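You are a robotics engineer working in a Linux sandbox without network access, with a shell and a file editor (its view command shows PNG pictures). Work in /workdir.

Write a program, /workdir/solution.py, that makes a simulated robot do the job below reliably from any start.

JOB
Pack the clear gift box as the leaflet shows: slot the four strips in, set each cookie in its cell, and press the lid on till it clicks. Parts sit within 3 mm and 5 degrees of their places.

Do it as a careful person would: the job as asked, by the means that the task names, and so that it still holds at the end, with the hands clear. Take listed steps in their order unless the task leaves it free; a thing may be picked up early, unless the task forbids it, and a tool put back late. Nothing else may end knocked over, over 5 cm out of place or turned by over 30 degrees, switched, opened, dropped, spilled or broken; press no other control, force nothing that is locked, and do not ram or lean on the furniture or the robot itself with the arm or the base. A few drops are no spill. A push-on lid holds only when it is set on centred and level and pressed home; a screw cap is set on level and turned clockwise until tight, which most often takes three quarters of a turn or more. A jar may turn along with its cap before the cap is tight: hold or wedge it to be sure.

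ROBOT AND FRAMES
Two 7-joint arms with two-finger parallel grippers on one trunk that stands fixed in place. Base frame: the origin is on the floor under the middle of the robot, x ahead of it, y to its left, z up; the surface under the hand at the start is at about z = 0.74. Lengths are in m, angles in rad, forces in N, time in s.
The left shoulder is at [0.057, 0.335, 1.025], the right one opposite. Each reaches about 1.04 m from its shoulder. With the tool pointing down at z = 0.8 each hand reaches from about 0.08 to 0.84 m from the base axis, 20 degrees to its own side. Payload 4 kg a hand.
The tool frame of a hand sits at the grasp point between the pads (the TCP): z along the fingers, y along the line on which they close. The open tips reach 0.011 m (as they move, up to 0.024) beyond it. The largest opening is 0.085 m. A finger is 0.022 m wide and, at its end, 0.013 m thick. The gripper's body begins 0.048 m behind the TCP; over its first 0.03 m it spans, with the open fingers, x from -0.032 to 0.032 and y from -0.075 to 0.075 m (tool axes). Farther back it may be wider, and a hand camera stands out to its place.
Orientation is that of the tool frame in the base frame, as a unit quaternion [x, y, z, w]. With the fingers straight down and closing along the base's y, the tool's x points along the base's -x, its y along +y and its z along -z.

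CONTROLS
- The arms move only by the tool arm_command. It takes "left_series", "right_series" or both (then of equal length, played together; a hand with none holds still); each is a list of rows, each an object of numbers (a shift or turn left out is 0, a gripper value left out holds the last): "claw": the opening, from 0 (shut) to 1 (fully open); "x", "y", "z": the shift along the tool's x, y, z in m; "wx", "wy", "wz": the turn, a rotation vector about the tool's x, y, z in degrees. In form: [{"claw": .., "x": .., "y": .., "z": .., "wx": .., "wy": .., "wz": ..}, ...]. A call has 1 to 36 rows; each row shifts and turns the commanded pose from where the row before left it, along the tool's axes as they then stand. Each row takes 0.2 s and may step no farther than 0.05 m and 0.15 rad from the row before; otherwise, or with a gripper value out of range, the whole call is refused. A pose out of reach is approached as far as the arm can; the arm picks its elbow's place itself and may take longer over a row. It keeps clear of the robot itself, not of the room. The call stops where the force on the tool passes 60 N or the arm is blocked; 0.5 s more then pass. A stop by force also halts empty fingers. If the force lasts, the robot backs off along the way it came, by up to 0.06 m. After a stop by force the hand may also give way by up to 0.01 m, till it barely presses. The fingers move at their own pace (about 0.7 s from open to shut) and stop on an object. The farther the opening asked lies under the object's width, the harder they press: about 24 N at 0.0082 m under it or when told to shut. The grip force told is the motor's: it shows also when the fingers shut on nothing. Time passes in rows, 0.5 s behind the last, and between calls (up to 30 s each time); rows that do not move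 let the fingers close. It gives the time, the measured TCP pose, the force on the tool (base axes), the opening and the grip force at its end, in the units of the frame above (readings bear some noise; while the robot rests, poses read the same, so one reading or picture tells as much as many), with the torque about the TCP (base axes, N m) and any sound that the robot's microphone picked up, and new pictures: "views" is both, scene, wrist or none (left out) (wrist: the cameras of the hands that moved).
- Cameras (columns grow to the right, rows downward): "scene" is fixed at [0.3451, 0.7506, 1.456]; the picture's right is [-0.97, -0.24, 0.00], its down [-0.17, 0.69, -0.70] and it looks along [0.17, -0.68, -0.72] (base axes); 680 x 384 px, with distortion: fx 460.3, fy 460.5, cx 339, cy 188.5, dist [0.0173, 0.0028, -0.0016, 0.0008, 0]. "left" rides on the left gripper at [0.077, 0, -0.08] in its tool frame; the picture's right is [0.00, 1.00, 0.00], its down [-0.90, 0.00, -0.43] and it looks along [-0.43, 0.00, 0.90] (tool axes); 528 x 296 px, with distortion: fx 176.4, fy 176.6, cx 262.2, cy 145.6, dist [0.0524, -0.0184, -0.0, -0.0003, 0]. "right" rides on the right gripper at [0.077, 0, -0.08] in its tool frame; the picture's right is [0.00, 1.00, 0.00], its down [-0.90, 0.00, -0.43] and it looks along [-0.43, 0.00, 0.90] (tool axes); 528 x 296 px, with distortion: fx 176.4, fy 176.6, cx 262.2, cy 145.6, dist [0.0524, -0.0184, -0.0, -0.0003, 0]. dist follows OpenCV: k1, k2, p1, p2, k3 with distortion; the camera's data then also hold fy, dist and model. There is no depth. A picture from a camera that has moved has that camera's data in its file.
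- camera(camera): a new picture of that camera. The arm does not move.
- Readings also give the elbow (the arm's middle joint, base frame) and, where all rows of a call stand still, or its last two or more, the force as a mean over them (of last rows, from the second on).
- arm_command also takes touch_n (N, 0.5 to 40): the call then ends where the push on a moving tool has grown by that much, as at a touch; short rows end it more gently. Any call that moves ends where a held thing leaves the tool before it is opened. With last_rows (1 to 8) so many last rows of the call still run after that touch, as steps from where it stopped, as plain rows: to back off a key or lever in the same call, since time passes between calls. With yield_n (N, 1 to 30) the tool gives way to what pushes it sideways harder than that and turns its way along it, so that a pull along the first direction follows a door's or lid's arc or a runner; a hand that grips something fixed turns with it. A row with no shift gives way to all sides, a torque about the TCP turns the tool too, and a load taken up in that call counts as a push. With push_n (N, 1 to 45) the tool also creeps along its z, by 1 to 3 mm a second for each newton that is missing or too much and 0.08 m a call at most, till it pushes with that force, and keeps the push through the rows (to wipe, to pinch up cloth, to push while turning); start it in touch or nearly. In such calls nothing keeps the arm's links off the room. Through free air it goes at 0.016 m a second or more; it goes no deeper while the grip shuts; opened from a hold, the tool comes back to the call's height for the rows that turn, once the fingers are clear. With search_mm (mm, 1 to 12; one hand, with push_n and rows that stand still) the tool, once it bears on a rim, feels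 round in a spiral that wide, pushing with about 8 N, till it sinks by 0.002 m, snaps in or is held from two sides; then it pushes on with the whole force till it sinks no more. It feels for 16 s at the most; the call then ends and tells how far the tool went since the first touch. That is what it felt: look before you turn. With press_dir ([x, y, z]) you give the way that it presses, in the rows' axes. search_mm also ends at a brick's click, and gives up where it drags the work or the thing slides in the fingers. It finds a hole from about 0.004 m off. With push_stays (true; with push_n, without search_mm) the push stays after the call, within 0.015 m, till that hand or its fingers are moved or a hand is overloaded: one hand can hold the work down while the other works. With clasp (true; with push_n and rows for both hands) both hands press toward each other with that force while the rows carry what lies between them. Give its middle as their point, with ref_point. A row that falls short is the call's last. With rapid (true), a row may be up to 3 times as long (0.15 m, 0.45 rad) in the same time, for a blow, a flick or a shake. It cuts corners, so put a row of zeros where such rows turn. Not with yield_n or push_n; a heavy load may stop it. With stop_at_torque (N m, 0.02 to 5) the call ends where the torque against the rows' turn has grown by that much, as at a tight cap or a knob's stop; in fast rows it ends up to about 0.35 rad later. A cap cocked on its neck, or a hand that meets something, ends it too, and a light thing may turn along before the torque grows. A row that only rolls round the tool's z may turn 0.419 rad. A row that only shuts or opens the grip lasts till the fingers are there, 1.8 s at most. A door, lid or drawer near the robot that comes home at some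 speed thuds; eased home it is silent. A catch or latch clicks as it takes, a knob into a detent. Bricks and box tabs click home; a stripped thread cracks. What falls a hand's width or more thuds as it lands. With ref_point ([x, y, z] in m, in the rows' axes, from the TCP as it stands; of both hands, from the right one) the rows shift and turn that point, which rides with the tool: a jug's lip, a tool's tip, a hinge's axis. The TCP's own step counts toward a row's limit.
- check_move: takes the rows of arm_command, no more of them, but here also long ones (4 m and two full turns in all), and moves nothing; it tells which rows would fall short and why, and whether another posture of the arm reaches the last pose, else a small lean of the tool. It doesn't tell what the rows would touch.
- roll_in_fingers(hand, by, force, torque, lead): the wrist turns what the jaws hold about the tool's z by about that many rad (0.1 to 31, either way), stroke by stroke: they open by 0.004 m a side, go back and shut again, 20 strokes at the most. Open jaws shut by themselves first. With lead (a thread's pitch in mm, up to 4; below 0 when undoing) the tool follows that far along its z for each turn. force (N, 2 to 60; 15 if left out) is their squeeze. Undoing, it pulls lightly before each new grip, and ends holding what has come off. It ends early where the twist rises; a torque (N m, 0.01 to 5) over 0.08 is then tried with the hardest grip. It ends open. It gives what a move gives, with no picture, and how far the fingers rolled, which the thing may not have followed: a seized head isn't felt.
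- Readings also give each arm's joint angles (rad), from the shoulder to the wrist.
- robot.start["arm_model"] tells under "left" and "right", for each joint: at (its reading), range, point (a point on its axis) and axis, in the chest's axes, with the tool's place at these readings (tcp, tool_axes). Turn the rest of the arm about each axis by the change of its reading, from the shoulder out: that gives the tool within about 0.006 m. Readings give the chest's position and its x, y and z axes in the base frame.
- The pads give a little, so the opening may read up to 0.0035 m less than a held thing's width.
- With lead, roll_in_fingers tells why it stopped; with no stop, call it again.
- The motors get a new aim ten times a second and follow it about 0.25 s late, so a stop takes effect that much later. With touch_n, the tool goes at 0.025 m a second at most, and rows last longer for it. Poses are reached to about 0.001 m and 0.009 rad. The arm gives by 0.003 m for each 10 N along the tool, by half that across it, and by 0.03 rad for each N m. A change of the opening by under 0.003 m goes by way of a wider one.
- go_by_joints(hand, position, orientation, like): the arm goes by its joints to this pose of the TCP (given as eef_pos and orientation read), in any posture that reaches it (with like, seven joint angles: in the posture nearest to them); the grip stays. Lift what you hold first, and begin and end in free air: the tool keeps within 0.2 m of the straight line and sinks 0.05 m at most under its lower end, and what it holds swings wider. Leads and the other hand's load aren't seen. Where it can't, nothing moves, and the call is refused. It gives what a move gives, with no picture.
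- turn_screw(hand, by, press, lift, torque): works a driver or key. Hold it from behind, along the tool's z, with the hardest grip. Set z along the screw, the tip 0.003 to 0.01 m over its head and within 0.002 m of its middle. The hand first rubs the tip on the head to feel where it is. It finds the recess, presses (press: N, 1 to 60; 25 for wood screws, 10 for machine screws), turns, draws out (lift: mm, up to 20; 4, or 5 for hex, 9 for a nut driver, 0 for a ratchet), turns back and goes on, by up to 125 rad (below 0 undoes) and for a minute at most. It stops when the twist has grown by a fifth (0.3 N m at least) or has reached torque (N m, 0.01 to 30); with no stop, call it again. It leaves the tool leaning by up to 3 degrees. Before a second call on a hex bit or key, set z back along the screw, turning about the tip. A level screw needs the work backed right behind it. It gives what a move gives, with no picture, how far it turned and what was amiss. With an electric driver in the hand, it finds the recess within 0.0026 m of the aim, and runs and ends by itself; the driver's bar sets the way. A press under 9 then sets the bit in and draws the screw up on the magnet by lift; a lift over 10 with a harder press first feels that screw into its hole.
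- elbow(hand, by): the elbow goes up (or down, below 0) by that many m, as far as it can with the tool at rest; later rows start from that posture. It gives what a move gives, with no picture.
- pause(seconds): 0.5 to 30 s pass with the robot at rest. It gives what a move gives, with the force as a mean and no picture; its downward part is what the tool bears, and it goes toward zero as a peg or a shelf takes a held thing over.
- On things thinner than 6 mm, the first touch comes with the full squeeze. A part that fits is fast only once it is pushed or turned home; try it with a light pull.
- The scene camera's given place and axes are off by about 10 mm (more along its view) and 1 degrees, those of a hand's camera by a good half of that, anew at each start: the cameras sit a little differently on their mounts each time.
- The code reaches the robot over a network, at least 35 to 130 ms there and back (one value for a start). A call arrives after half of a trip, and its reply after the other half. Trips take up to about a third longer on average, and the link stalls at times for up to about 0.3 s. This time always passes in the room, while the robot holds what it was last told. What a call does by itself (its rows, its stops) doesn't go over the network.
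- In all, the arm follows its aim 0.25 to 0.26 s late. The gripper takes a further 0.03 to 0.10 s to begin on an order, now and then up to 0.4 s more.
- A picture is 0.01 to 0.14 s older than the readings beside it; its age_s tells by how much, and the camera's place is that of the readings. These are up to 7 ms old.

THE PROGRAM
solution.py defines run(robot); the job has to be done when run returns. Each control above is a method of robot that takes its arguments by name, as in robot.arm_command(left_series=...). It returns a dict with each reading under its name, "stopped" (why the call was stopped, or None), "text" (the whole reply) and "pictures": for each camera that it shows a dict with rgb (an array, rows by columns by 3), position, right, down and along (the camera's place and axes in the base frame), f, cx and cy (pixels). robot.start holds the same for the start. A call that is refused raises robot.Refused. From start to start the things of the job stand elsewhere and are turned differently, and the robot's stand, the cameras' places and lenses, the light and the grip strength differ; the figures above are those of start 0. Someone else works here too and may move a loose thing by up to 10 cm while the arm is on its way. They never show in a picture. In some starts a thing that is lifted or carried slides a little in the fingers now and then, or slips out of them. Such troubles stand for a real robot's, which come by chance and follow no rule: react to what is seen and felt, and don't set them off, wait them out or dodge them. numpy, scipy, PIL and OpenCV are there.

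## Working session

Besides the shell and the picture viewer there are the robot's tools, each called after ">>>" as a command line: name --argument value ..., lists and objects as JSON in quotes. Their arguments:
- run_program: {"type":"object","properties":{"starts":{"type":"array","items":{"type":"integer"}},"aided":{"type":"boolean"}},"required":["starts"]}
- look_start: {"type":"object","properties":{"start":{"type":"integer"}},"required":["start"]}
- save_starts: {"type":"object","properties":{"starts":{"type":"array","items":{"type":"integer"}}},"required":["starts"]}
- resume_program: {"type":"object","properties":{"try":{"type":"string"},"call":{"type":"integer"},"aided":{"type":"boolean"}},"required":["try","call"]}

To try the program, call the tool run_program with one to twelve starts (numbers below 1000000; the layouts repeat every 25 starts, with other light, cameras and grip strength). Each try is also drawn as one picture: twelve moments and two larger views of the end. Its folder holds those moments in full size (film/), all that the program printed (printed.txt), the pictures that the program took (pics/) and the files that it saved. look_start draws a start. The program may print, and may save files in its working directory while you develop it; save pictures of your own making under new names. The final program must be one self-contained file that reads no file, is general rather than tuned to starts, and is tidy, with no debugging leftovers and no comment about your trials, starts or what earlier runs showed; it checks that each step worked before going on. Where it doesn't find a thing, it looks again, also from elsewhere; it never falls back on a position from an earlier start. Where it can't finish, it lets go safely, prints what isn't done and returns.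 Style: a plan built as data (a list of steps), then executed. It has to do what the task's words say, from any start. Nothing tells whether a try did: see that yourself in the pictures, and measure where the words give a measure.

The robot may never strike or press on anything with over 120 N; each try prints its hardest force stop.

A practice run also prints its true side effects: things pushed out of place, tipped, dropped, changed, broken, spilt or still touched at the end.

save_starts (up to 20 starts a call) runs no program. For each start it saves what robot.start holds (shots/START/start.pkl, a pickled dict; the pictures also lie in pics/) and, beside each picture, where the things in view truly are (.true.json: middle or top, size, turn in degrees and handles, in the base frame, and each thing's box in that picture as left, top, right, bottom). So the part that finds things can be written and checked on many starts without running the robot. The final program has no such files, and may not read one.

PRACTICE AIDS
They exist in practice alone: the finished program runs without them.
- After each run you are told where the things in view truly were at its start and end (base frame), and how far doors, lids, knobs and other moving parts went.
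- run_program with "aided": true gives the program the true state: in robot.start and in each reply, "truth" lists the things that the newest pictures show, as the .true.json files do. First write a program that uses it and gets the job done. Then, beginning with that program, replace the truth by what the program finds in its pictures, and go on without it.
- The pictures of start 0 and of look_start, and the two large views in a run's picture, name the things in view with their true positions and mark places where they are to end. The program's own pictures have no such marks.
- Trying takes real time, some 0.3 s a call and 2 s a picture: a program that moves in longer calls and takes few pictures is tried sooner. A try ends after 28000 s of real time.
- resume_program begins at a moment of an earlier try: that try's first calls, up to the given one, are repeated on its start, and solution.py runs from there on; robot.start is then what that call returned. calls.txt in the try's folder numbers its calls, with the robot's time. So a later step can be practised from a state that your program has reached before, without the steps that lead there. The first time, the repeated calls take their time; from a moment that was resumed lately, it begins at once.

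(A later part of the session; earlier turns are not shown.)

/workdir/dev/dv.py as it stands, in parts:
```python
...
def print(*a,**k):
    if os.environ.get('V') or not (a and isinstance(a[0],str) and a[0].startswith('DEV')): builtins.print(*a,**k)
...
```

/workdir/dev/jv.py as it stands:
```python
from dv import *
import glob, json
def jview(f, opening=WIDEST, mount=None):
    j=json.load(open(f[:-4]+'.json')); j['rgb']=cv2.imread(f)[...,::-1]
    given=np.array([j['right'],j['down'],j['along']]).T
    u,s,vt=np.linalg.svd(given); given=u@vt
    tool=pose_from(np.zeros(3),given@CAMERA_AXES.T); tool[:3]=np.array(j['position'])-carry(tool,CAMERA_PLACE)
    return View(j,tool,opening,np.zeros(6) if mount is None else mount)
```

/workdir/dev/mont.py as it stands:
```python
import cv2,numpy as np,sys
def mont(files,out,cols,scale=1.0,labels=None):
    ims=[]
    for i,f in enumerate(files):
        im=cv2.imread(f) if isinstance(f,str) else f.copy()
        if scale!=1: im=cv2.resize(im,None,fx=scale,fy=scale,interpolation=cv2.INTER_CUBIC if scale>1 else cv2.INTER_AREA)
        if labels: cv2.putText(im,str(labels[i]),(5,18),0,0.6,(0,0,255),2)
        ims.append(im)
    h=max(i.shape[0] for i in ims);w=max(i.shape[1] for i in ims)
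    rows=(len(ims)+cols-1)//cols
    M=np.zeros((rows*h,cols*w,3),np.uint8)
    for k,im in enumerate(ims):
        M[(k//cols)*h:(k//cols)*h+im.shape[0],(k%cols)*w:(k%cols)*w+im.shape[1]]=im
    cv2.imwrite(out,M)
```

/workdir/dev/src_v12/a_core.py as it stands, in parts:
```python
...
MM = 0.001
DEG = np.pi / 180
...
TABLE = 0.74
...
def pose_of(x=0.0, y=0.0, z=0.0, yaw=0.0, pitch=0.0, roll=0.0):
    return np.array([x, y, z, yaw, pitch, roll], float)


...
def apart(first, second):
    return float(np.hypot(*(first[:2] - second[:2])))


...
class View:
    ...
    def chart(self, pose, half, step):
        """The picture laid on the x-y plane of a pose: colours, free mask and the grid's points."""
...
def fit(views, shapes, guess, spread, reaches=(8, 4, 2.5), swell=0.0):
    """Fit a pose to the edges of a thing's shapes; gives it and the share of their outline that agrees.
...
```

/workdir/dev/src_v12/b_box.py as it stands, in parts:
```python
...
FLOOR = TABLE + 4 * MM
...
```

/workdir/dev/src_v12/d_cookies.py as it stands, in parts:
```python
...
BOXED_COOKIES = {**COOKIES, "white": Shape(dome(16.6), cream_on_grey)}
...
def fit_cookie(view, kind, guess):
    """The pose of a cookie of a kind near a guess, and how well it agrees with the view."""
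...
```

View /workdir/runs/044_start508/film.png

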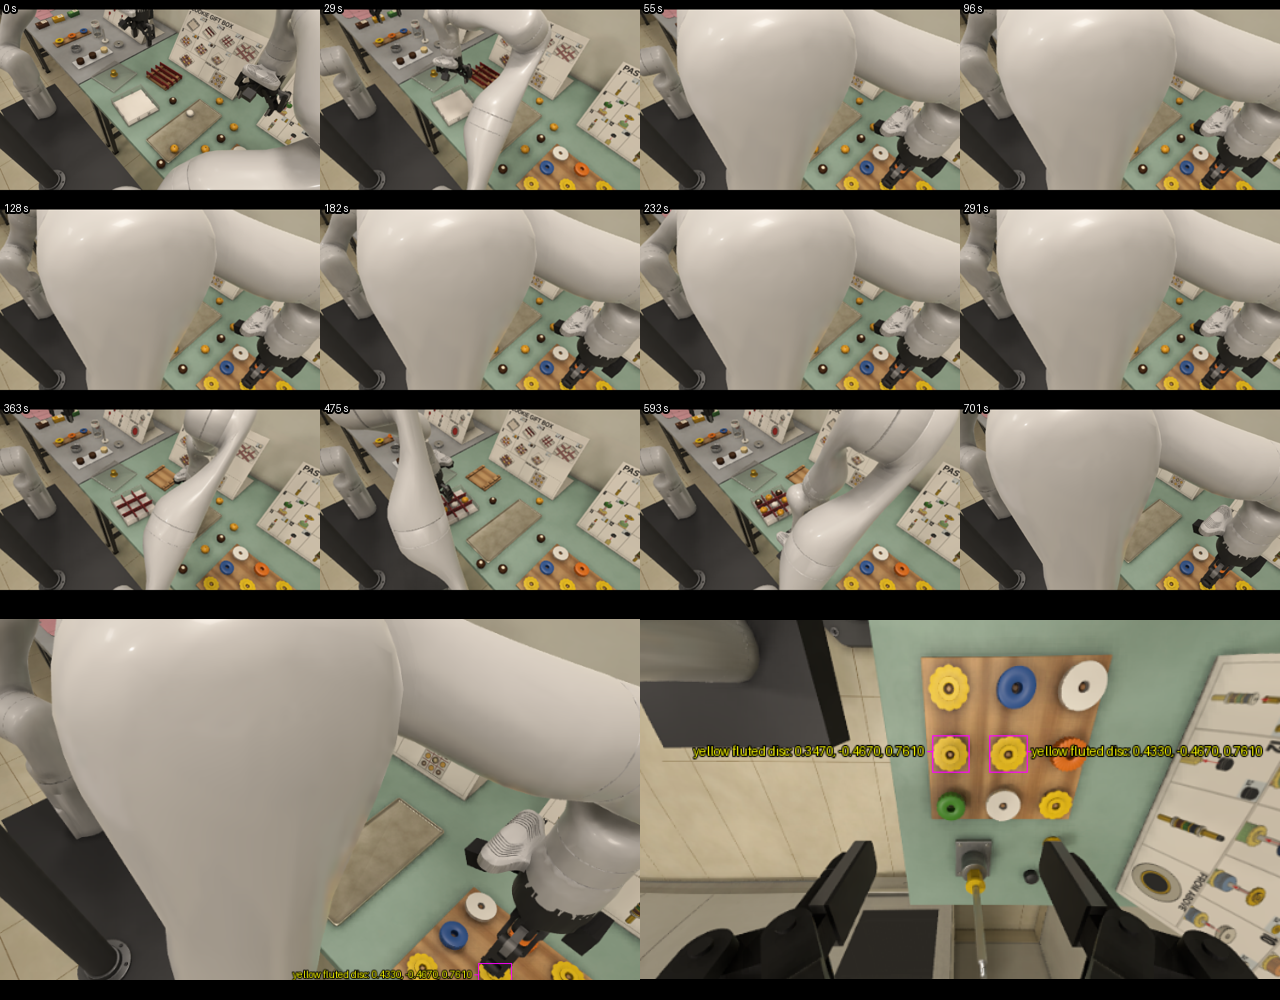

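```bash
cd /workdir/dev; cat > end44.py <<'EOF'
import numpy as np
# box(x,y,yaw) | strips (x,y,yaw) | white | yellow | brown | lid(x,y,z,yaw); mm
D={
500:((454,118,-86),[(428,116,-86),(481,119,-86),(453,144,4),(457,91,4)],[(453,119)],[(450,171),(507,121),(402,115),(456,65)],[(397,169),(511,68),(504,174),(404,61)],(454,118,787,3)),
501:((358,-10,-90),[(332,-10,-90),(385,-10,-90),(358,16,0),(358,-36,0)],[(359,-10)],[(359,-62),(357,44),(305,-10),(412,-10)],[(412,43),(305,45),(306,-63),(411,-63)],(358,-10,787,-90)),
502:((431,82,-98),[(458,78,-98),(405,86,-98),(435,108,-8),(427,56,-8)],[(432,81)],[(438,135),(484,75),(425,29),(379,90)],[(386,143),(475,22),(491,128),(370,37)],(431,82,787,-8)),
503:((529,82,-100),[(503,86,-100),(555,77,-100),(533,108,-10),(524,56,-10)],[(528,82)],[(581,72),(519,30),(477,91),(538,135)],[(469,39),(571,19),(487,144),(591,126)],(529,82,787,-10)),
504:((375,55,-114),[(351,65,-113),(400,44,-113),(386,80,-24),(365,30,-24)],[(375,56)],[(327,76),(423,34),(355,7),(397,104)],[(348,125),(403,-14),(306,28),(445,83)],(375,55,787,156)),
505:((356,74,-92),[(329,75,-92),(382,73,-92),(356,100,178),(355,47,178)],[],[(409,72),(302,75),(357,127),(354,21)],[(304,130),(410,125),(407,20),(301,23)],(356,74,787,-92)),
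506:((409,20,-94),[(382,22,-94),(435,18,-94),(410,46,176),(406,-6,176)],[(408,20)],[(356,24),(461,16),(404,-33),(412,73)],[(359,77),(464,71),(459,-35),(352,-29)],(409,20,787,-94)),
507:((484,73,-3),[(457,75,-93),(510,71,-93),(485,100,-3),(483,47,-3)],[],[(487,125),(430,76),(538,70),(480,19)],[(541,123),(533,17),(433,128),(426,23)],(484,73,787,-93)),
508:((370,77,-98),[(343,81,-98),(396,73,-98),(374,103,-8),(366,50,-8)],[],[(377,129),(423,68),(317,85),(362,25)],[(416,17),(325,138),(430,122),(309,33)],(370,77,787,-8)),
509:((500,148,-98),[(474,151,-98),(526,144,-98),(503,174,-8),(497,121,-8)],[(500,148)],[(446,156),(552,140),(508,201),(493,95)],[(439,102),(544,87),(455,209),(560,193)],(500,148,787,-98)),
510:((472,141,169),[(446,146,-101),(498,136,-101),(478,168,-11),(467,115,-11)],[],[(482,194),(420,152),(461,89),(524,131)],[(410,99),(430,204),(535,185),(513,79)],(472,141,787,79)),
511:((499,183,-6),[(525,180,-96),(472,186,-96),(501,209,174),(496,156,174)],[(500,182)],[(553,177),(494,130),(504,236),(447,190)],[(558,231),(451,242),(439,137),(547,125)],(499,183,787,-96)),
}
def report(D):
  for s,(b,S,W,Y,B,L) in D.items():
    a=np.radians(b[2]); R=np.array([[np.cos(a),-np.sin(a)],[np.sin(a),np.cos(a)]])
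    loc=lambda p:(np.array(p[:2],float)-b[:2])@R
    se=[np.linalg.norm(loc(p)-np.round(loc(p)/26.6)*26.6) for p in S]
    sa=[abs((p[2]-b[2]+45)%90-45) for p in S]
    ce=[];cells=set();ok=True
    for n,G in enumerate((W,Y,B)):
        for p in G:
            c=np.round(loc(p)/53.3); ce.append(np.linalg.norm(loc(p)-c*53.3)); cells.add(tuple(c)); ok&=abs(c).sum()==n
    print(s,'strips %.1f mm %d deg'%(max(se),max(sa)),'| cookies n=%d right cells %s max %.1f mm'%(len(cells),ok,max(ce)),'| lid %.1f mm z %d %d deg'%(np.linalg.norm(loc(L)),L[2],abs((L[3]-b[2]+45)%90-45)))
if __name__=='__main__': report(D)
EOF
python end44.py
cat > lastpics.py <<'EOF'
import sys,glob,cv2,numpy as np,json
from dv import *
from jv import jview
# montage of the last box picture before the lid and the very last picture
import importlib
D=importlib.import_module(sys.argv[2]).D
tiles=[]
for s,(b,*_) in D.items():
    fs=sorted(glob.glob(f'/workdir/runs/{sys.argv[1]}_start{s}/pics/*.png'))
    fs=[f for f in fs if 'scene' not in f]
    box=pose_of(b[0]*MM,b[1]*MM,TABLE+18*MM,b[2]*DEG)
    pair=[]
    for f in (fs[-5],fs[-1]):
        v=jview(f); rgb,_,_=v.chart(box,0.1,0.001)
        t=np.uint8(np.clip(rgb,0,255))[...,::-1].copy(); cv2.putText(t,str(s),(3,14),0,0.5,(0,0,0),2); pair.append(t)
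    tiles.append(np.hstack(pair))
cv2.imwrite('m1.png',np.vstack([np.hstack(tiles[i:i+3]) for i in range(0,12,3)]))
EOF
python lastpics.py 044 end44
```

```text
500 strips 1.2 mm 0 deg | cookies n=9 right cells True max 1.7 mm | lid 0.0 mm z 787 1 deg
501 strips 0.6 mm 0 deg | cookies n=9 right cells True max 1.7 mm | lid 0.0 mm z 787 0 deg
502 strips 0.7 mm 0 deg | cookies n=9 right cells True max 1.4 mm | lid 0.0 mm z 787 0 deg
503 strips 0.6 mm 0 deg | cookies n=9 right cells True max 1.8 mm | lid 0.0 mm z 787 0 deg
504 strips 1.1 mm 1 deg | cookies n=9 right cells True max 1.8 mm | lid 0.0 mm z 787 0 deg
505 strips 1.1 mm 0 deg | cookies n=8 right cells True max 1.2 mm | lid 0.0 mm z 787 0 deg
506 strips 1.3 mm 0 deg | cookies n=9 right cells True max 2.4 mm | lid 0.0 mm z 787 0 deg
507 strips 0.8 mm 0 deg | cookies n=8 right cells True max 2.0 mm | lid 0.0 mm z 787 0 deg
508 strips 0.7 mm 0 deg | cookies n=8 right cells True max 1.6 mm | lid 0.0 mm z 787 0 deg
509 strips 1.0 mm 0 deg | cookies n=9 right cells True max 1.6 mm | lid 0.0 mm z 787 0 deg
510 strips 1.3 mm 0 deg | cookies n=8 right cells True max 1.9 mm | lid 0.0 mm z 787 0 deg
511 strips 0.9 mm 0 deg | cookies n=9 right cells True max 2.0 mm | lid 0.0 mm z 787 0 deg
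```

View /workdir/dev/m1.png

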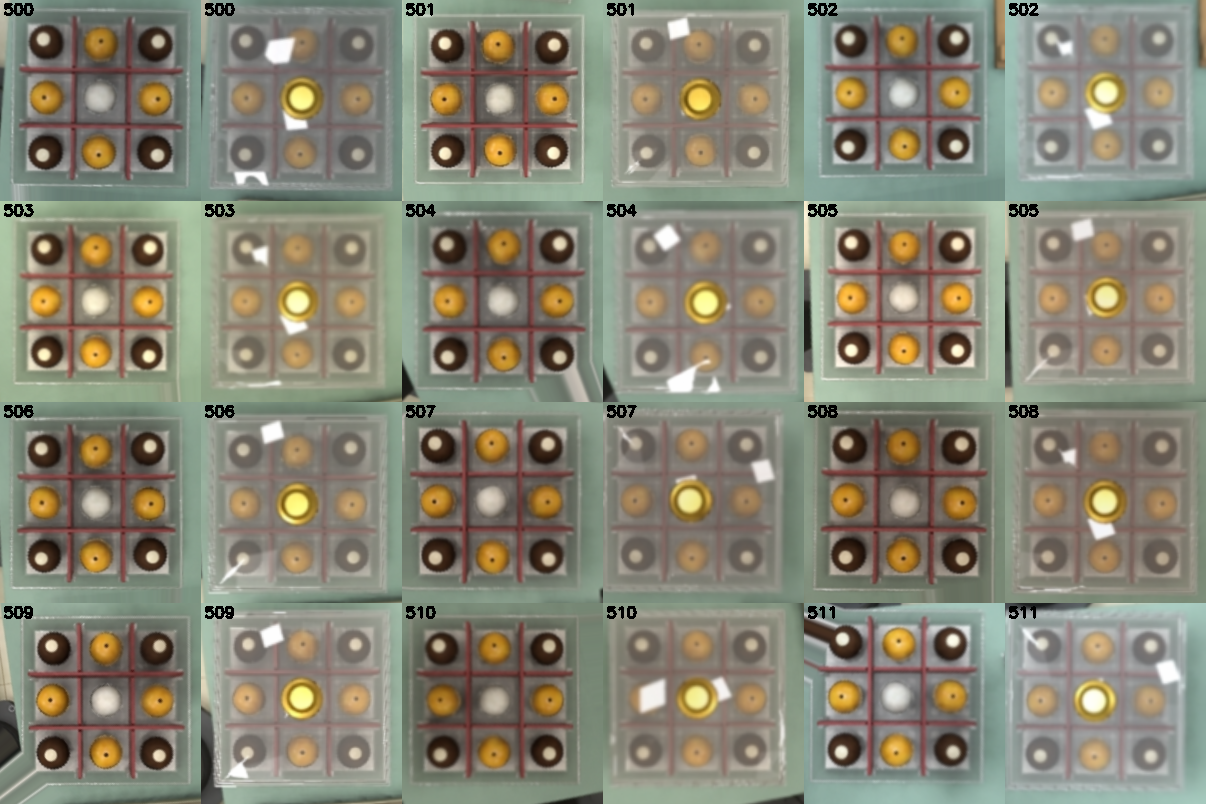

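```bash
cd /workdir/dev; cat > whites.py <<'EOF'
import sys,glob,importlib
from dv import *
from jv import jview
# white cookie against its eight neighbours (true places known), in the last picture before the lid
D=importlib.import_module(sys.argv[2]).D
for s,(b,S,W,Y,B,L) in D.items():
    f=[f for f in sorted(glob.glob(f'/workdir/runs/{sys.argv[1]}_start{s}/pics/*.png')) if 'scene' not in f]
    for g in f[::-1][4:12]:
        v=jview(g); off=[]
        for kind,G in (('yellow',Y),('brown',B)):
            for p in G:
                t=pose_of(p[0]*MM,p[1]*MM,FLOOR); c,a=fit_cookie(v,kind,t)
                if a>0.5: off.append(c[:2]-t[:2])
        if len(off)>=6: break
    off=np.mean(off,0); t=pose_of(b[0]*MM+off[0],b[1]*MM+off[1],FLOOR)
    c,a=fit_cookie(v,'white',t); c=fit([v],[BOXED_COOKIES['white']],c,[0.002,0.002,0,0,0,0],(3,2.5))[0]
    print(s,g[-13:],'measured %.1f mm (agreement %.2f)'%(apart(c,t)*1000,a),'true',None if not W else round(float(np.hypot(W[0][0]-b[0],W[0][1]-b[1])),1))
EOF
python whites.py 044 end44
```

```text
500 /367_left.png measured 0.9 mm (agreement 1.00) true 1.4
501 /305_left.png measured 1.0 mm (agreement 0.77) true 1.0
502 /316_left.png measured 1.1 mm (agreement 0.89) true 1.4
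503 /334_left.png measured 1.3 mm (agreement 1.00) true 1.0
504 /315_left.png measured 0.4 mm (agreement 0.95) true 1.0
505 /303_left.png measured 1.1 mm (agreement 1.00) true None
506 /319_left.png measured 0.9 mm (agreement 1.00) true 1.0
507 /353_left.png measured 1.2 mm (agreement 1.00) true None
508 /347_left.png measured 1.5 mm (agreement 0.95) true None
509 /353_left.png measured 0.6 mm (agreement 1.00) true 0.0
510 /300_left.png measured 1.0 mm (agreement 1.00) true None
511 /356_left.png measured 1.4 mm (agreement 1.00) true 1.4
```

>>> run_program --starts '[512,513,514,515,516,517,518,519,520,521,522,523]'

```text
start 512: the program ran to its end; ended at 668 s after 296 calls; force stops 0; side effects: none; picture: runs/045_start512/film.png
truly, at the start (base frame, m): clear gift box middle [0.364, 0.137, 0.758], turned -91.0 degrees; red divider strip middle [0.503, 0.21, 0.76], turned -93.0 degrees; red divider strip middle [0.536, 0.208, 0.76], turned -93.0 degrees; red divider strip middle [0.569, 0.206, 0.76], turned -93.0 degrees; red divider strip middle [0.602, 0.205, 0.76], turned -93.0 degrees; white sugar cookie middle [0.578, 0.035, 0.753], turned 36.0 degrees; yellow pineapple cookie middle [0.277, -0.083, 0.753], turned -114.0 degrees; yellow pineapple cookie middle [0.463, -0.152, 0.753], turned -174.0 degrees; yellow pineapple cookie middle [0.364, -0.079, 0.757], turned -62.0 degrees; yellow pineapple cookie middle [0.501, 0.062, 0.753], turned -55.0 degrees; brown cocoa cookie middle [0.527, -0.195, 0.753], turned 105.0 degrees; brown cocoa cookie middle [0.519, -0.03, 0.757], turned -95.0 degrees; brown cocoa cookie middle [0.328, -0.017, 0.757], turned 121.0 degrees; brown cocoa cookie middle [0.56, 0.093, 0.753], turned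 90.0 degrees; clear square lid middle [0.37, 0.409, 0.76], turned 167.0 degrees; long cookie tray middle [0.458, -0.057, 0.744], turned -90.0 degrees
truly, at the end (base frame, m): clear gift box middle [0.364, 0.136, 0.758], turned -91.0 degrees; red divider strip middle [0.338, 0.136, 0.756], turned -90.0 degrees; red divider strip middle [0.39, 0.135, 0.756], turned -90.0 degrees; red divider strip middle [0.364, 0.162, 0.756], turned 179.0 degrees; red divider strip middle [0.364, 0.109, 0.756], turned 179.0 degrees; yellow pineapple cookie middle [0.311, 0.136, 0.757], turned -113.0 degrees; yellow pineapple cookie middle [0.417, 0.135, 0.757], turned 115.0 degrees; yellow pineapple cookie middle [0.364, 0.189, 0.757], turned -39.0 degrees; yellow pineapple cookie middle [0.363, 0.083, 0.757], turned -18.0 degrees; brown cocoa cookie middle [0.417, 0.082, 0.757], turned 100.0 degrees; brown cocoa cookie middle [0.311, 0.189, 0.757], turned -97.0 degrees; brown cocoa cookie middle [0.417, 0.19, 0.757], turned 120.0 degrees; brown cocoa cookie middle [0.31, 0.083, 0.757], turned 84.0 degrees; clear square lid middle [0.364, 0.136, 0.787], turned 180.0 degrees; green dotted ring middle [0.347, -0.453, 0.765], turned -90.0 degrees; white guide ring middle [0.433, -0.453, 0.761], turned -90.0 degrees
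The box is packed and shut.

start 513: the program ran to its end; ended at 689 s after 305 calls; force stops 0; side effects: none; picture: runs/045_start513/film.png
truly, at the start (base frame, m): clear gift box middle [0.533, 0.197, 0.758], turned -97.0 degrees; red divider strip middle [0.685, 0.312, 0.76], turned -61.0 degrees; red divider strip middle [0.714, 0.328, 0.76], turned -61.0 degrees; red divider strip middle [0.743, 0.344, 0.76], turned -61.0 degrees; red divider strip middle [0.772, 0.36, 0.76], turned -61.0 degrees; white sugar cookie middle [0.68, 0.172, 0.753], turned 41.0 degrees; yellow pineapple cookie middle [0.532, 0.041, 0.757], turned 162.0 degrees; yellow pineapple cookie middle [0.641, -0.155, 0.753], turned 5.0 degrees; yellow pineapple cookie middle [0.522, -0.137, 0.753], turned -165.0 degrees; yellow pineapple cookie middle [0.694, -0.139, 0.753], turned 96.0 degrees; brown cocoa cookie middle [0.453, -0.114, 0.753], turned -118.0 degrees; brown cocoa cookie middle [0.832, -0.093, 0.753], turned 104.0 degrees; brown cocoa cookie middle [0.637, 0.005, 0.757], turned -32.0 degrees; brown cocoa cookie middle [0.742, 0.105, 0.753], turned 3.0 degrees; clear square lid middle [0.512, 0.498, 0.76], turned -83.0 degrees; yellow fluted disc middle [0.497, -0.231, 0.761], turned -90.0 degrees
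truly, at the end (base frame, m): clear gift box middle [0.534, 0.195, 0.758], turned -97.0 degrees; red divider strip middle [0.508, 0.198, 0.756], turned -96.0 degrees; red divider strip middle [0.561, 0.192, 0.756], turned -96.0 degrees; red divider strip middle [0.537, 0.222, 0.756], turned -6.0 degrees; red divider strip middle [0.532, 0.169, 0.756], turned -7.0 degrees; white sugar cookie middle [0.534, 0.195, 0.757], turned 40.0 degrees; yellow pineapple cookie middle [0.528, 0.142, 0.757], turned -139.0 degrees; yellow pineapple cookie middle [0.54, 0.249, 0.757], turned 146.0 degrees; yellow pineapple cookie middle [0.482, 0.201, 0.757], turned -166.0 degrees; yellow pineapple cookie middle [0.588, 0.189, 0.757], turned -54.0 degrees; brown cocoa cookie middle [0.476, 0.149, 0.757], turned -121.0 degrees; brown cocoa cookie middle [0.581, 0.136, 0.757], turned 102.0 degrees; brown cocoa cookie middle [0.488, 0.253, 0.757], turned -34.0 degrees; brown cocoa cookie middle [0.593, 0.243, 0.757], turned 6.0 degrees; clear square lid middle [0.534, 0.195, 0.787], turned -97.0 degrees; green dotted ring middle [0.497, -0.403, 0.765], turned -90.0 degrees
press down the near strip, notches up: the strip's top is not at its height
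press down the near strip, notches up: the strip's top is not at its height
The box is packed and shut.

start 514: the program ran to its end; ended at 613 s after 277 calls; force stops 0; side effects: none; picture: runs/045_start514/film.png
truly, at the start (base frame, m): 
truly, at the end (base frame, m): clear gift box middle [0.47, 0.027, 0.758], turned -93.0 degrees; red divider strip middle [0.444, 0.029, 0.756], turned -93.0 degrees; red divider strip middle [0.497, 0.026, 0.756], turned -93.0 degrees; red divider strip middle [0.472, 0.054, 0.756], turned -3.0 degrees; red divider strip middle [0.468, 0.0, 0.756], turned -3.0 degrees; yellow pineapple cookie middle [0.474, 0.08, 0.757], turned 70.0 degrees; yellow pineapple cookie middle [0.466, -0.027, 0.757], turned -35.0 degrees; yellow pineapple cookie middle [0.523, 0.026, 0.757], turned 129.0 degrees; yellow pineapple cookie middle [0.417, 0.031, 0.757], turned -48.0 degrees; brown cocoa cookie middle [0.52, -0.029, 0.757], turned 81.0 degrees; brown cocoa cookie middle [0.414, -0.022, 0.757], turned -19.0 degrees; brown cocoa cookie middle [0.526, 0.077, 0.757], turned -165.0 degrees; brown cocoa cookie middle [0.42, 0.084, 0.757], turned 131.0 degrees; clear square lid middle [0.47, 0.027, 0.787], turned 87.0 degrees; yellow fluted disc middle [0.447, -0.467, 0.761], turned -90.0 degrees; yellow fluted disc middle [0.447, -0.381, 0.761], turned -90.0 degrees
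The box is packed and shut.

start 515: the program ran to its end; ended at 644 s after 291 calls; force stops 0; side effects: none; picture: runs/045_start515/film.png
truly, at the start (base frame, m): clear gift box middle [0.466, 0.102, 0.758], turned -102.0 degrees; red divider strip middle [0.627, 0.154, 0.76], turned -96.0 degrees; red divider strip middle [0.66, 0.15, 0.76], turned -96.0 degrees; red divider strip middle [0.692, 0.147, 0.76], turned -96.0 degrees; red divider strip middle [0.725, 0.144, 0.76], turned -96.0 degrees; white sugar cookie middle [0.542, -0.24, 0.753], turned 144.0 degrees; yellow pineapple cookie middle [0.377, -0.109, 0.753], turned 114.0 degrees; yellow pineapple cookie middle [0.534, -0.132, 0.757], turned -76.0 degrees; yellow pineapple cookie middle [0.471, -0.106, 0.757], turned 40.0 degrees; yellow pineapple cookie middle [0.787, -0.221, 0.753], turned 96.0 degrees; brown cocoa cookie middle [0.44, -0.232, 0.753], turned -53.0 degrees; brown cocoa cookie middle [0.79, -0.087, 0.753], turned 113.0 degrees; brown cocoa cookie middle [0.605, -0.25, 0.753], turned 94.0 degrees; brown cocoa cookie middle [0.664, 0.025, 0.753], turned 145.0 degrees; clear square lid middle [0.5, 0.369, 0.76], turned 145.0 degrees; blue grooved ring middle [0.533, -0.331, 0.765], turned -90.0 degrees
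truly, at the end (base frame, m): clear gift box middle [0.465, 0.101, 0.758], turned -102.0 degrees; red divider strip middle [0.439, 0.106, 0.756], turned -102.0 degrees; red divider strip middle [0.491, 0.095, 0.756], turned -102.0 degrees; red divider strip middle [0.47, 0.127, 0.756], turned -12.0 degrees; red divider strip middle [0.459, 0.075, 0.756], turned -12.0 degrees; white sugar cookie middle [0.465, 0.1, 0.757], turned 147.0 degrees; yellow pineapple cookie middle [0.477, 0.152, 0.757], turned 30.0 degrees; yellow pineapple cookie middle [0.414, 0.11, 0.757], turned -124.0 degrees; yellow pineapple cookie middle [0.517, 0.089, 0.757], turned 75.0 degrees; yellow pineapple cookie middle [0.454, 0.049, 0.757], turned 95.0 degrees; brown cocoa cookie middle [0.506, 0.037, 0.757], turned -58.0 degrees; brown cocoa cookie middle [0.528, 0.141, 0.757], turned 115.0 degrees; brown cocoa cookie middle [0.401, 0.06, 0.757], turned 96.0 degrees; brown cocoa cookie middle [0.425, 0.164, 0.757], turned 149.0 degrees; clear square lid middle [0.465, 0.101, 0.787], turned 168.0 degrees; green dotted ring middle [0.447, -0.503, 0.765], turned -90.0 degrees
The box is packed and shut.

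start 516: the program ran to its end; ended at 681 s after 301 calls; force stops 0; side effects: none; picture: runs/045_start516/film.png
truly, at the start (base frame, m): clear gift box middle [0.503, 0.126, 0.758], turned 175.0 degrees; red divider strip middle [0.663, 0.232, 0.76], turned -101.0 degrees; red divider strip middle [0.696, 0.226, 0.76], turned -101.0 degrees; red divider strip middle [0.728, 0.22, 0.76], turned -101.0 degrees; red divider strip middle [0.76, 0.213, 0.76], turned -101.0 degrees; white sugar cookie middle [0.413, -0.107, 0.753], turned 69.0 degrees; yellow pineapple cookie middle [0.681, -0.028, 0.757], turned -2.0 degrees; yellow pineapple cookie middle [0.654, -0.179, 0.753], turned -180.0 degrees; yellow pineapple cookie middle [0.765, 0.07, 0.753], turned -58.0 degrees; yellow pineapple cookie middle [0.755, -0.198, 0.753], turned -134.0 degrees; brown cocoa cookie middle [0.577, -0.174, 0.753], turned 66.0 degrees; brown cocoa cookie middle [0.738, -0.066, 0.757], turned -50.0 degrees; brown cocoa cookie middle [0.601, -0.023, 0.757], turned -17.0 degrees; brown cocoa cookie middle [0.659, 0.057, 0.753], turned 46.0 degrees; clear square lid middle [0.516, 0.337, 0.76], turned 171.0 degrees; yellow fluted disc middle [0.497, -0.281, 0.761], turned -90.0 degrees
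truly, at the end (base frame, m): clear gift box middle [0.505, 0.125, 0.758], turned 174.0 degrees; red divider strip middle [0.479, 0.128, 0.756], turned -96.0 degrees; red divider strip middle [0.532, 0.122, 0.756], turned -96.0 degrees; red divider strip middle [0.508, 0.151, 0.756], turned 174.0 degrees; red divider strip middle [0.502, 0.099, 0.756], turned 174.0 degrees; white sugar cookie middle [0.505, 0.125, 0.757], turned 64.0 degrees; yellow pineapple cookie middle [0.51, 0.179, 0.757], turned -2.0 degrees; yellow pineapple cookie middle [0.558, 0.12, 0.757], turned -165.0 degrees; yellow pineapple cookie middle [0.453, 0.13, 0.757], turned -60.0 degrees; yellow pineapple cookie middle [0.5, 0.073, 0.757], turned -175.0 degrees; brown cocoa cookie middle [0.446, 0.078, 0.757], turned 73.0 degrees; brown cocoa cookie middle [0.562, 0.174, 0.757], turned -51.0 degrees; brown cocoa cookie middle [0.553, 0.067, 0.757], turned -18.0 degrees; brown cocoa cookie middle [0.457, 0.183, 0.757], turned 46.0 degrees; clear square lid middle [0.505, 0.125, 0.787], turned 174.0 degrees; green dotted ring middle [0.497, -0.453, 0.765], turned -90.0 degrees
The box is packed and shut.

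start 517: the program ran to its end; ended at 629 s after 287 calls; force stops 0; side effects: none; picture: runs/045_start517/film.png
truly, at the start (base frame, m): clear gift box middle [0.548, 0.078, 0.758], turned 177.0 degrees; red divider strip middle [0.675, 0.171, 0.76], turned -86.0 degrees; red divider strip middle [0.708, 0.174, 0.76], turned -86.0 degrees; red divider strip middle [0.741, 0.176, 0.76], turned -86.0 degrees; red divider strip middle [0.774, 0.178, 0.76], turned -86.0 degrees; white sugar cookie middle [0.495, -0.192, 0.757], turned -77.0 degrees; yellow pineapple cookie middle [0.611, -0.119, 0.757], turned 19.0 degrees; yellow pineapple cookie middle [0.417, -0.198, 0.753], turned 86.0 degrees; yellow pineapple cookie middle [0.666, -0.289, 0.753], turned 88.0 degrees; yellow pineapple cookie middle [0.509, -0.295, 0.753], turned 90.0 degrees; brown cocoa cookie middle [0.607, -0.193, 0.757], turned -32.0 degrees; brown cocoa cookie middle [0.829, -0.21, 0.753], turned 157.0 degrees; brown cocoa cookie middle [0.774, 0.015, 0.753], turned -33.0 degrees; brown cocoa cookie middle [0.675, -0.035, 0.753], turned -21.0 degrees; clear square lid middle [0.526, 0.295, 0.76], turned -120.0 degrees; blue grooved ring middle [0.583, -0.381, 0.765], turned -90.0 degrees
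truly, at the end (base frame, m): clear gift box middle [0.55, 0.076, 0.758], turned 177.0 degrees; red divider strip middle [0.523, 0.078, 0.756], turned -93.0 degrees; red divider strip middle [0.576, 0.075, 0.756], turned -93.0 degrees; red divider strip middle [0.551, 0.103, 0.756], turned -3.0 degrees; red divider strip middle [0.548, 0.05, 0.756], turned -3.0 degrees; white sugar cookie middle [0.55, 0.076, 0.757], turned -71.0 degrees; yellow pineapple cookie middle [0.547, 0.023, 0.757], turned 21.0 degrees; yellow pineapple cookie middle [0.554, 0.129, 0.757], turned 1.0 degrees; yellow pineapple cookie middle [0.496, 0.079, 0.757], turned 84.0 degrees; yellow pineapple cookie middle [0.604, 0.074, 0.757], turned 120.0 degrees; brown cocoa cookie middle [0.494, 0.027, 0.757], turned -30.0 degrees; brown cocoa cookie middle [0.6, 0.02, 0.757], turned 144.0 degrees; brown cocoa cookie middle [0.499, 0.133, 0.757], turned -31.0 degrees; brown cocoa cookie middle [0.607, 0.127, 0.757], turned -23.0 degrees; clear square lid middle [0.55, 0.076, 0.787], turned -93.0 degrees; wooden strip rack middle [0.725, 0.175, 0.749], turned -87.0 degrees
The box is packed and shut.

start 518: the program ran to its end; ended at 621 s after 289 calls; force stops 0; side effects: none; picture: runs/045_start518/film.png
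truly, at the start (base frame, m): clear gift box middle [0.375, 0.081, 0.758], turned -94.0 degrees; red divider strip middle [0.522, 0.186, 0.76], turned -66.0 degrees; red divider strip middle [0.552, 0.2, 0.76], turned -66.0 degrees; red divider strip middle [0.583, 0.213, 0.76], turned -66.0 degrees; red divider strip middle [0.613, 0.227, 0.76], turned -66.0 degrees; white sugar cookie middle [0.525, -0.229, 0.753], turned 33.0 degrees; yellow pineapple cookie middle [0.352, -0.217, 0.753], turned 161.0 degrees; yellow pineapple cookie middle [0.416, -0.055, 0.757], turned -57.0 degrees; yellow pineapple cookie middle [0.329, -0.136, 0.757], turned 45.0 degrees; yellow pineapple cookie middle [0.535, 0.026, 0.753], turned 70.0 degrees; brown cocoa cookie middle [0.403, -0.142, 0.757], turned -54.0 degrees; brown cocoa cookie middle [0.343, -0.064, 0.757], turned -62.0 degrees; brown cocoa cookie middle [0.613, -0.257, 0.753], turned -106.0 degrees; brown cocoa cookie middle [0.521, -0.131, 0.757], turned 61.0 degrees; clear square lid middle [0.353, 0.31, 0.76], turned -169.0 degrees; wooden strip rack middle [0.568, 0.207, 0.749], turned -66.0 degrees
truly, at the end (base frame, m): clear gift box middle [0.376, 0.083, 0.758], turned -95.0 degrees; red divider strip middle [0.349, 0.085, 0.756], turned -95.0 degrees; red divider strip middle [0.402, 0.081, 0.756], turned -95.0 degrees; red divider strip middle [0.378, 0.109, 0.756], turned -5.0 degrees; red divider strip middle [0.374, 0.056, 0.756], turned -5.0 degrees; yellow pineapple cookie middle [0.427, 0.079, 0.757], turned -160.0 degrees; yellow pineapple cookie middle [0.323, 0.088, 0.757], turned -56.0 degrees; yellow pineapple cookie middle [0.379, 0.137, 0.757], turned 50.0 degrees; yellow pineapple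 cookie middle [0.371, 0.03, 0.757], turned 140.0 degrees; brown cocoa cookie middle [0.432, 0.13, 0.757], turned -55.0 degrees; brown cocoa cookie middle [0.327, 0.141, 0.757], turned -67.0 degrees; brown cocoa cookie middle [0.318, 0.034, 0.757], turned -103.0 degrees; brown cocoa cookie middle [0.424, 0.025, 0.757], turned 56.0 degrees; clear square lid middle [0.376, 0.083, 0.787], turned 175.0 degrees; green dotted ring middle [0.347, -0.503, 0.765], turned -90.0 degrees; yellow fluted disc middle [0.347, -0.417, 0.761], turned -90.0 degrees
set a brown cookie in cell (-1, -1): the right arm was stopped: stopped in row 10 (right hand): the held thing left the tool; the commanded pose is now the measured one
The box is packed and shut.

start 519: the program ran to its end; ended at 684 s after 298 calls; force stops 0; side effects: none; picture: runs/045_start519/film.png
truly, at the start (base frame, m): clear gift box middle [0.512, 0.197, 0.758], turned -85.0 degrees; red divider strip middle [0.663, 0.301, 0.76], turned -87.0 degrees; red divider strip middle [0.696, 0.302, 0.76], turned -87.0 degrees; red divider strip middle [0.729, 0.304, 0.76], turned -87.0 degrees; red divider strip middle [0.762, 0.305, 0.76], turned -87.0 degrees; white sugar cookie middle [0.582, -0.144, 0.753], turned -47.0 degrees; yellow pineapple cookie middle [0.653, -0.13, 0.753], turned -94.0 degrees; yellow pineapple cookie middle [0.409, -0.061, 0.753], turned 154.0 degrees; yellow pineapple cookie middle [0.681, 0.128, 0.753], turned -131.0 degrees; yellow pineapple cookie middle [0.797, 0.157, 0.753], turned -168.0 degrees; brown cocoa cookie middle [0.5, -0.119, 0.753], turned -31.0 degrees; brown cocoa cookie middle [0.636, 0.024, 0.757], turned -123.0 degrees; brown cocoa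 cookie middle [0.716, -0.126, 0.753], turned 17.0 degrees; brown cocoa cookie middle [0.811, 0.047, 0.753], turned -29.0 degrees; clear square lid middle [0.517, 0.471, 0.76], turned -2.0 degrees; yellow fluted disc middle [0.497, -0.231, 0.761], turned -90.0 degrees
truly, at the end (base frame, m): clear gift box middle [0.513, 0.195, 0.758], turned -85.0 degrees; red divider strip middle [0.487, 0.193, 0.756], turned -85.0 degrees; red divider strip middle [0.54, 0.197, 0.756], turned -85.0 degrees; red divider strip middle [0.511, 0.221, 0.756], turned -175.0 degrees; red divider strip middle [0.515, 0.169, 0.756], turned -175.0 degrees; white sugar cookie middle [0.512, 0.195, 0.757], turned -46.0 degrees; yellow pineapple cookie middle [0.508, 0.249, 0.757], turned -128.0 degrees; yellow pineapple cookie middle [0.567, 0.2, 0.757], turned 166.0 degrees; yellow pineapple cookie middle [0.517, 0.143, 0.757], turned -172.0 degrees; yellow pineapple cookie middle [0.46, 0.191, 0.757], turned -169.0 degrees; brown cocoa cookie middle [0.57, 0.148, 0.757], turned -29.0 degrees; brown cocoa cookie middle [0.456, 0.245, 0.757], turned -124.0 degrees; brown cocoa cookie middle [0.56, 0.252, 0.757], turned -25.0 degrees; brown cocoa cookie middle [0.464, 0.138, 0.757], turned -27.0 degrees; clear square lid middle [0.513, 0.195, 0.787], turned 5.0 degrees; green dotted ring middle [0.497, -0.403, 0.765], turned -90.0 degrees
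The box is packed and shut.

start 520: the program ran to its end; ended at 623 s after 277 calls; force stops 0; side effects: none; picture: runs/045_start520/film.png
truly, at the start (base frame, m): clear gift box middle [0.426, 0.084, 0.758], turned -112.0 degrees; red divider strip middle [0.588, 0.156, 0.76], turned -83.0 degrees; red divider strip middle [0.621, 0.16, 0.76], turned -83.0 degrees; red divider strip middle [0.654, 0.164, 0.76], turned -83.0 degrees; red divider strip middle [0.687, 0.168, 0.76], turned -83.0 degrees; white sugar cookie middle [0.708, -0.037, 0.753], turned 21.0 degrees; yellow pineapple cookie middle [0.644, 0.035, 0.753], turned 84.0 degrees; yellow pineapple cookie middle [0.586, -0.19, 0.757], turned 76.0 degrees; yellow pineapple cookie middle [0.601, -0.039, 0.753], turned -149.0 degrees; yellow pineapple cookie middle [0.494, -0.282, 0.753], turned 61.0 degrees; brown cocoa cookie middle [0.62, -0.116, 0.757], turned -93.0 degrees; brown cocoa cookie middle [0.386, -0.111, 0.757], turned 47.0 degrees; brown cocoa cookie middle [0.628, -0.257, 0.753], turned -161.0 degrees; brown cocoa cookie middle [0.398, -0.288, 0.753], turned -4.0 degrees; clear square lid middle [0.524, 0.356, 0.76], turned -87.0 degrees; wooden strip rack middle [0.637, 0.162, 0.749], turned -83.0 degrees
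truly, at the end (base frame, m): clear gift box middle [0.427, 0.083, 0.758], turned -111.0 degrees; red divider strip middle [0.403, 0.092, 0.756], turned -111.0 degrees; red divider strip middle [0.452, 0.073, 0.756], turned -111.0 degrees; red divider strip middle [0.437, 0.107, 0.756], turned -21.0 degrees; red divider strip middle [0.417, 0.058, 0.756], turned -21.0 degrees; yellow pineapple cookie middle [0.477, 0.063, 0.757], turned 161.0 degrees; yellow pineapple cookie middle [0.408, 0.033, 0.757], turned 58.0 degrees; yellow pineapple cookie middle [0.447, 0.133, 0.757], turned -147.0 degrees; yellow pineapple cookie middle [0.378, 0.103, 0.757], turned 76.0 degrees; brown cocoa cookie middle [0.495, 0.113, 0.757], turned -87.0 degrees; brown cocoa cookie middle [0.397, 0.152, 0.757], turned 53.0 degrees; brown cocoa cookie middle [0.457, 0.014, 0.757], turned -136.0 degrees; brown cocoa cookie middle [0.358, 0.052, 0.757], turned -8.0 degrees; clear square lid middle [0.427, 0.083, 0.787], turned -111.0 degrees; yellow fluted disc middle [0.397, -0.467, 0.761], turned -90.0 degrees; yellow fluted disc middle [0.397, -0.381, 0.761], turned -90.0 degrees
The box is packed and shut.

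start 521: the program ran to its end; ended at 729 s after 319 calls; force stops 0; side effects: none; picture: runs/045_start521/film.png
truly, at the start (base frame, m): clear gift box middle [0.528, 0.027, 0.758], turned -86.0 degrees; red divider strip middle [0.659, 0.177, 0.76], turned -88.0 degrees; red divider strip middle [0.692, 0.178, 0.76], turned -88.0 degrees; red divider strip middle [0.725, 0.18, 0.76], turned -88.0 degrees; red divider strip middle [0.758, 0.181, 0.76], turned -88.0 degrees; white sugar cookie middle [0.725, -0.295, 0.753], turned -119.0 degrees; yellow pineapple cookie middle [0.678, -0.114, 0.757], turned -113.0 degrees; yellow pineapple cookie middle [0.403, -0.103, 0.753], turned 26.0 degrees; yellow pineapple cookie middle [0.674, 0.021, 0.753], turned 138.0 degrees; yellow pineapple cookie middle [0.534, -0.185, 0.757], turned -96.0 degrees; brown cocoa cookie middle [0.558, -0.273, 0.753], turned -65.0 degrees; brown cocoa cookie middle [0.727, -0.195, 0.757], turned 105.0 degrees; brown cocoa cookie middle [0.79, 0.004, 0.753], turned 109.0 degrees; brown cocoa cookie middle [0.812, -0.217, 0.753], turned -93.0 degrees; clear square lid middle [0.522, 0.239, 0.76], turned 73.0 degrees; long cookie tray middle [0.608, -0.157, 0.744], turned -90.0 degrees
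truly, at the end (base frame, m): clear gift box middle [0.53, 0.026, 0.758], turned -86.0 degrees; red divider strip middle [0.503, 0.023, 0.756], turned -86.0 degrees; red divider strip middle [0.556, 0.027, 0.756], turned -86.0 degrees; red divider strip middle [0.528, 0.052, 0.756], turned -176.0 degrees; red divider strip middle [0.532, -0.001, 0.756], turned -176.0 degrees; white sugar cookie middle [0.53, 0.026, 0.757], turned -122.0 degrees; yellow pineapple cookie middle [0.476, 0.022, 0.757], turned 175.0 degrees; yellow pineapple cookie middle [0.526, 0.078, 0.757], turned 9.0 degrees; yellow pineapple cookie middle [0.532, -0.027, 0.757], turned 169.0 degrees; yellow pineapple cookie middle [0.583, 0.029, 0.757], turned -159.0 degrees; brown cocoa cookie middle [0.579, 0.083, 0.757], turned -64.0 degrees; brown cocoa cookie middle [0.586, -0.024, 0.757], turned 103.0 degrees; brown cocoa cookie middle [0.48, -0.032, 0.757], turned 103.0 degrees; brown cocoa cookie middle [0.473, 0.074, 0.757], turned -97.0 degrees; clear square lid middle [0.53, 0.026, 0.787], turned 94.0 degrees; yellow fluted disc middle [0.497, -0.467, 0.761], turned -90.0 degrees
The box is packed and shut.

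start 522: the program ran to its end; ended at 803 s after 340 calls; force stops 0; side effects: none; picture: runs/045_start522/film.png
truly, at the start (base frame, m): clear gift box middle [0.44, -0.021, 0.758], turned -165.0 degrees; red divider strip middle [0.567, 0.073, 0.76], turned -90.0 degrees; red divider strip middle [0.6, 0.073, 0.76], turned -90.0 degrees; red divider strip middle [0.633, 0.073, 0.76], turned -90.0 degrees; red divider strip middle [0.666, 0.073, 0.76], turned -90.0 degrees; white sugar cookie middle [0.636, -0.216, 0.757], turned 135.0 degrees; yellow pineapple cookie middle [0.401, -0.318, 0.753], turned 129.0 degrees; yellow pineapple cookie middle [0.382, -0.232, 0.757], turned 106.0 degrees; yellow pineapple cookie middle [0.558, -0.245, 0.757], turned -55.0 degrees; yellow pineapple cookie middle [0.735, -0.327, 0.753], turned 23.0 degrees; brown cocoa cookie middle [0.32, -0.292, 0.753], turned -167.0 degrees; brown cocoa cookie middle [0.654, -0.332, 0.753], turned -43.0 degrees; brown cocoa cookie middle [0.497, -0.213, 0.757], turned -79.0 degrees; brown cocoa cookie middle [0.521, -0.339, 0.753], turned 99.0 degrees; clear square lid middle [0.41, 0.194, 0.76], turned -96.0 degrees; orange ribbed ring middle [0.569, -0.517, 0.765], turned -90.0 degrees
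truly, at the end (base frame, m): 
slot in the near strip, notches up: the left arm was stopped: stopped in row 8 (left hand): the held thing left the tool; the commanded pose is now the measured one
The box is packed and shut.

start 523: the program ran to its end; ended at 746 s after 340 calls; force stops 0; side effects: none; picture: runs/045_start523/film.png
truly, at the start (base frame, m): 
truly, at the end (base frame, m): clear gift box middle [0.419, 0.121, 0.758], turned -93.0 degrees; red divider strip middle [0.393, 0.122, 0.756], turned -93.0 degrees; red divider strip middle [0.446, 0.119, 0.756], turned -93.0 degrees; red divider strip middle [0.421, 0.147, 0.756], turned 177.0 degrees; red divider strip middle [0.417, 0.094, 0.756], turned 177.0 degrees; white sugar cookie middle [0.42, 0.12, 0.757], turned -99.0 degrees; yellow pineapple cookie middle [0.472, 0.117, 0.757], turned 176.0 degrees; yellow pineapple cookie middle [0.367, 0.123, 0.757], turned -25.0 degrees; yellow pineapple cookie middle [0.423, 0.175, 0.757], turned -145.0 degrees; yellow pineapple cookie middle [0.416, 0.067, 0.757], turned 152.0 degrees; brown cocoa cookie middle [0.475, 0.171, 0.757], turned 14.0 degrees; brown cocoa cookie middle [0.369, 0.177, 0.757], turned -47.0 degrees; brown cocoa cookie middle [0.47, 0.066, 0.757], turned -119.0 degrees; brown cocoa cookie middle [0.363, 0.071, 0.757], turned -29.0 degrees; clear square lid middle [0.419, 0.121, 0.787], turned 177.0 degrees; green dotted ring middle [0.397, -0.453, 0.765], turned -90.0 degrees
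set a brown cookie in cell (-1, -1): the brown cookie is no longer where it was seen
The box is packed and shut.
```

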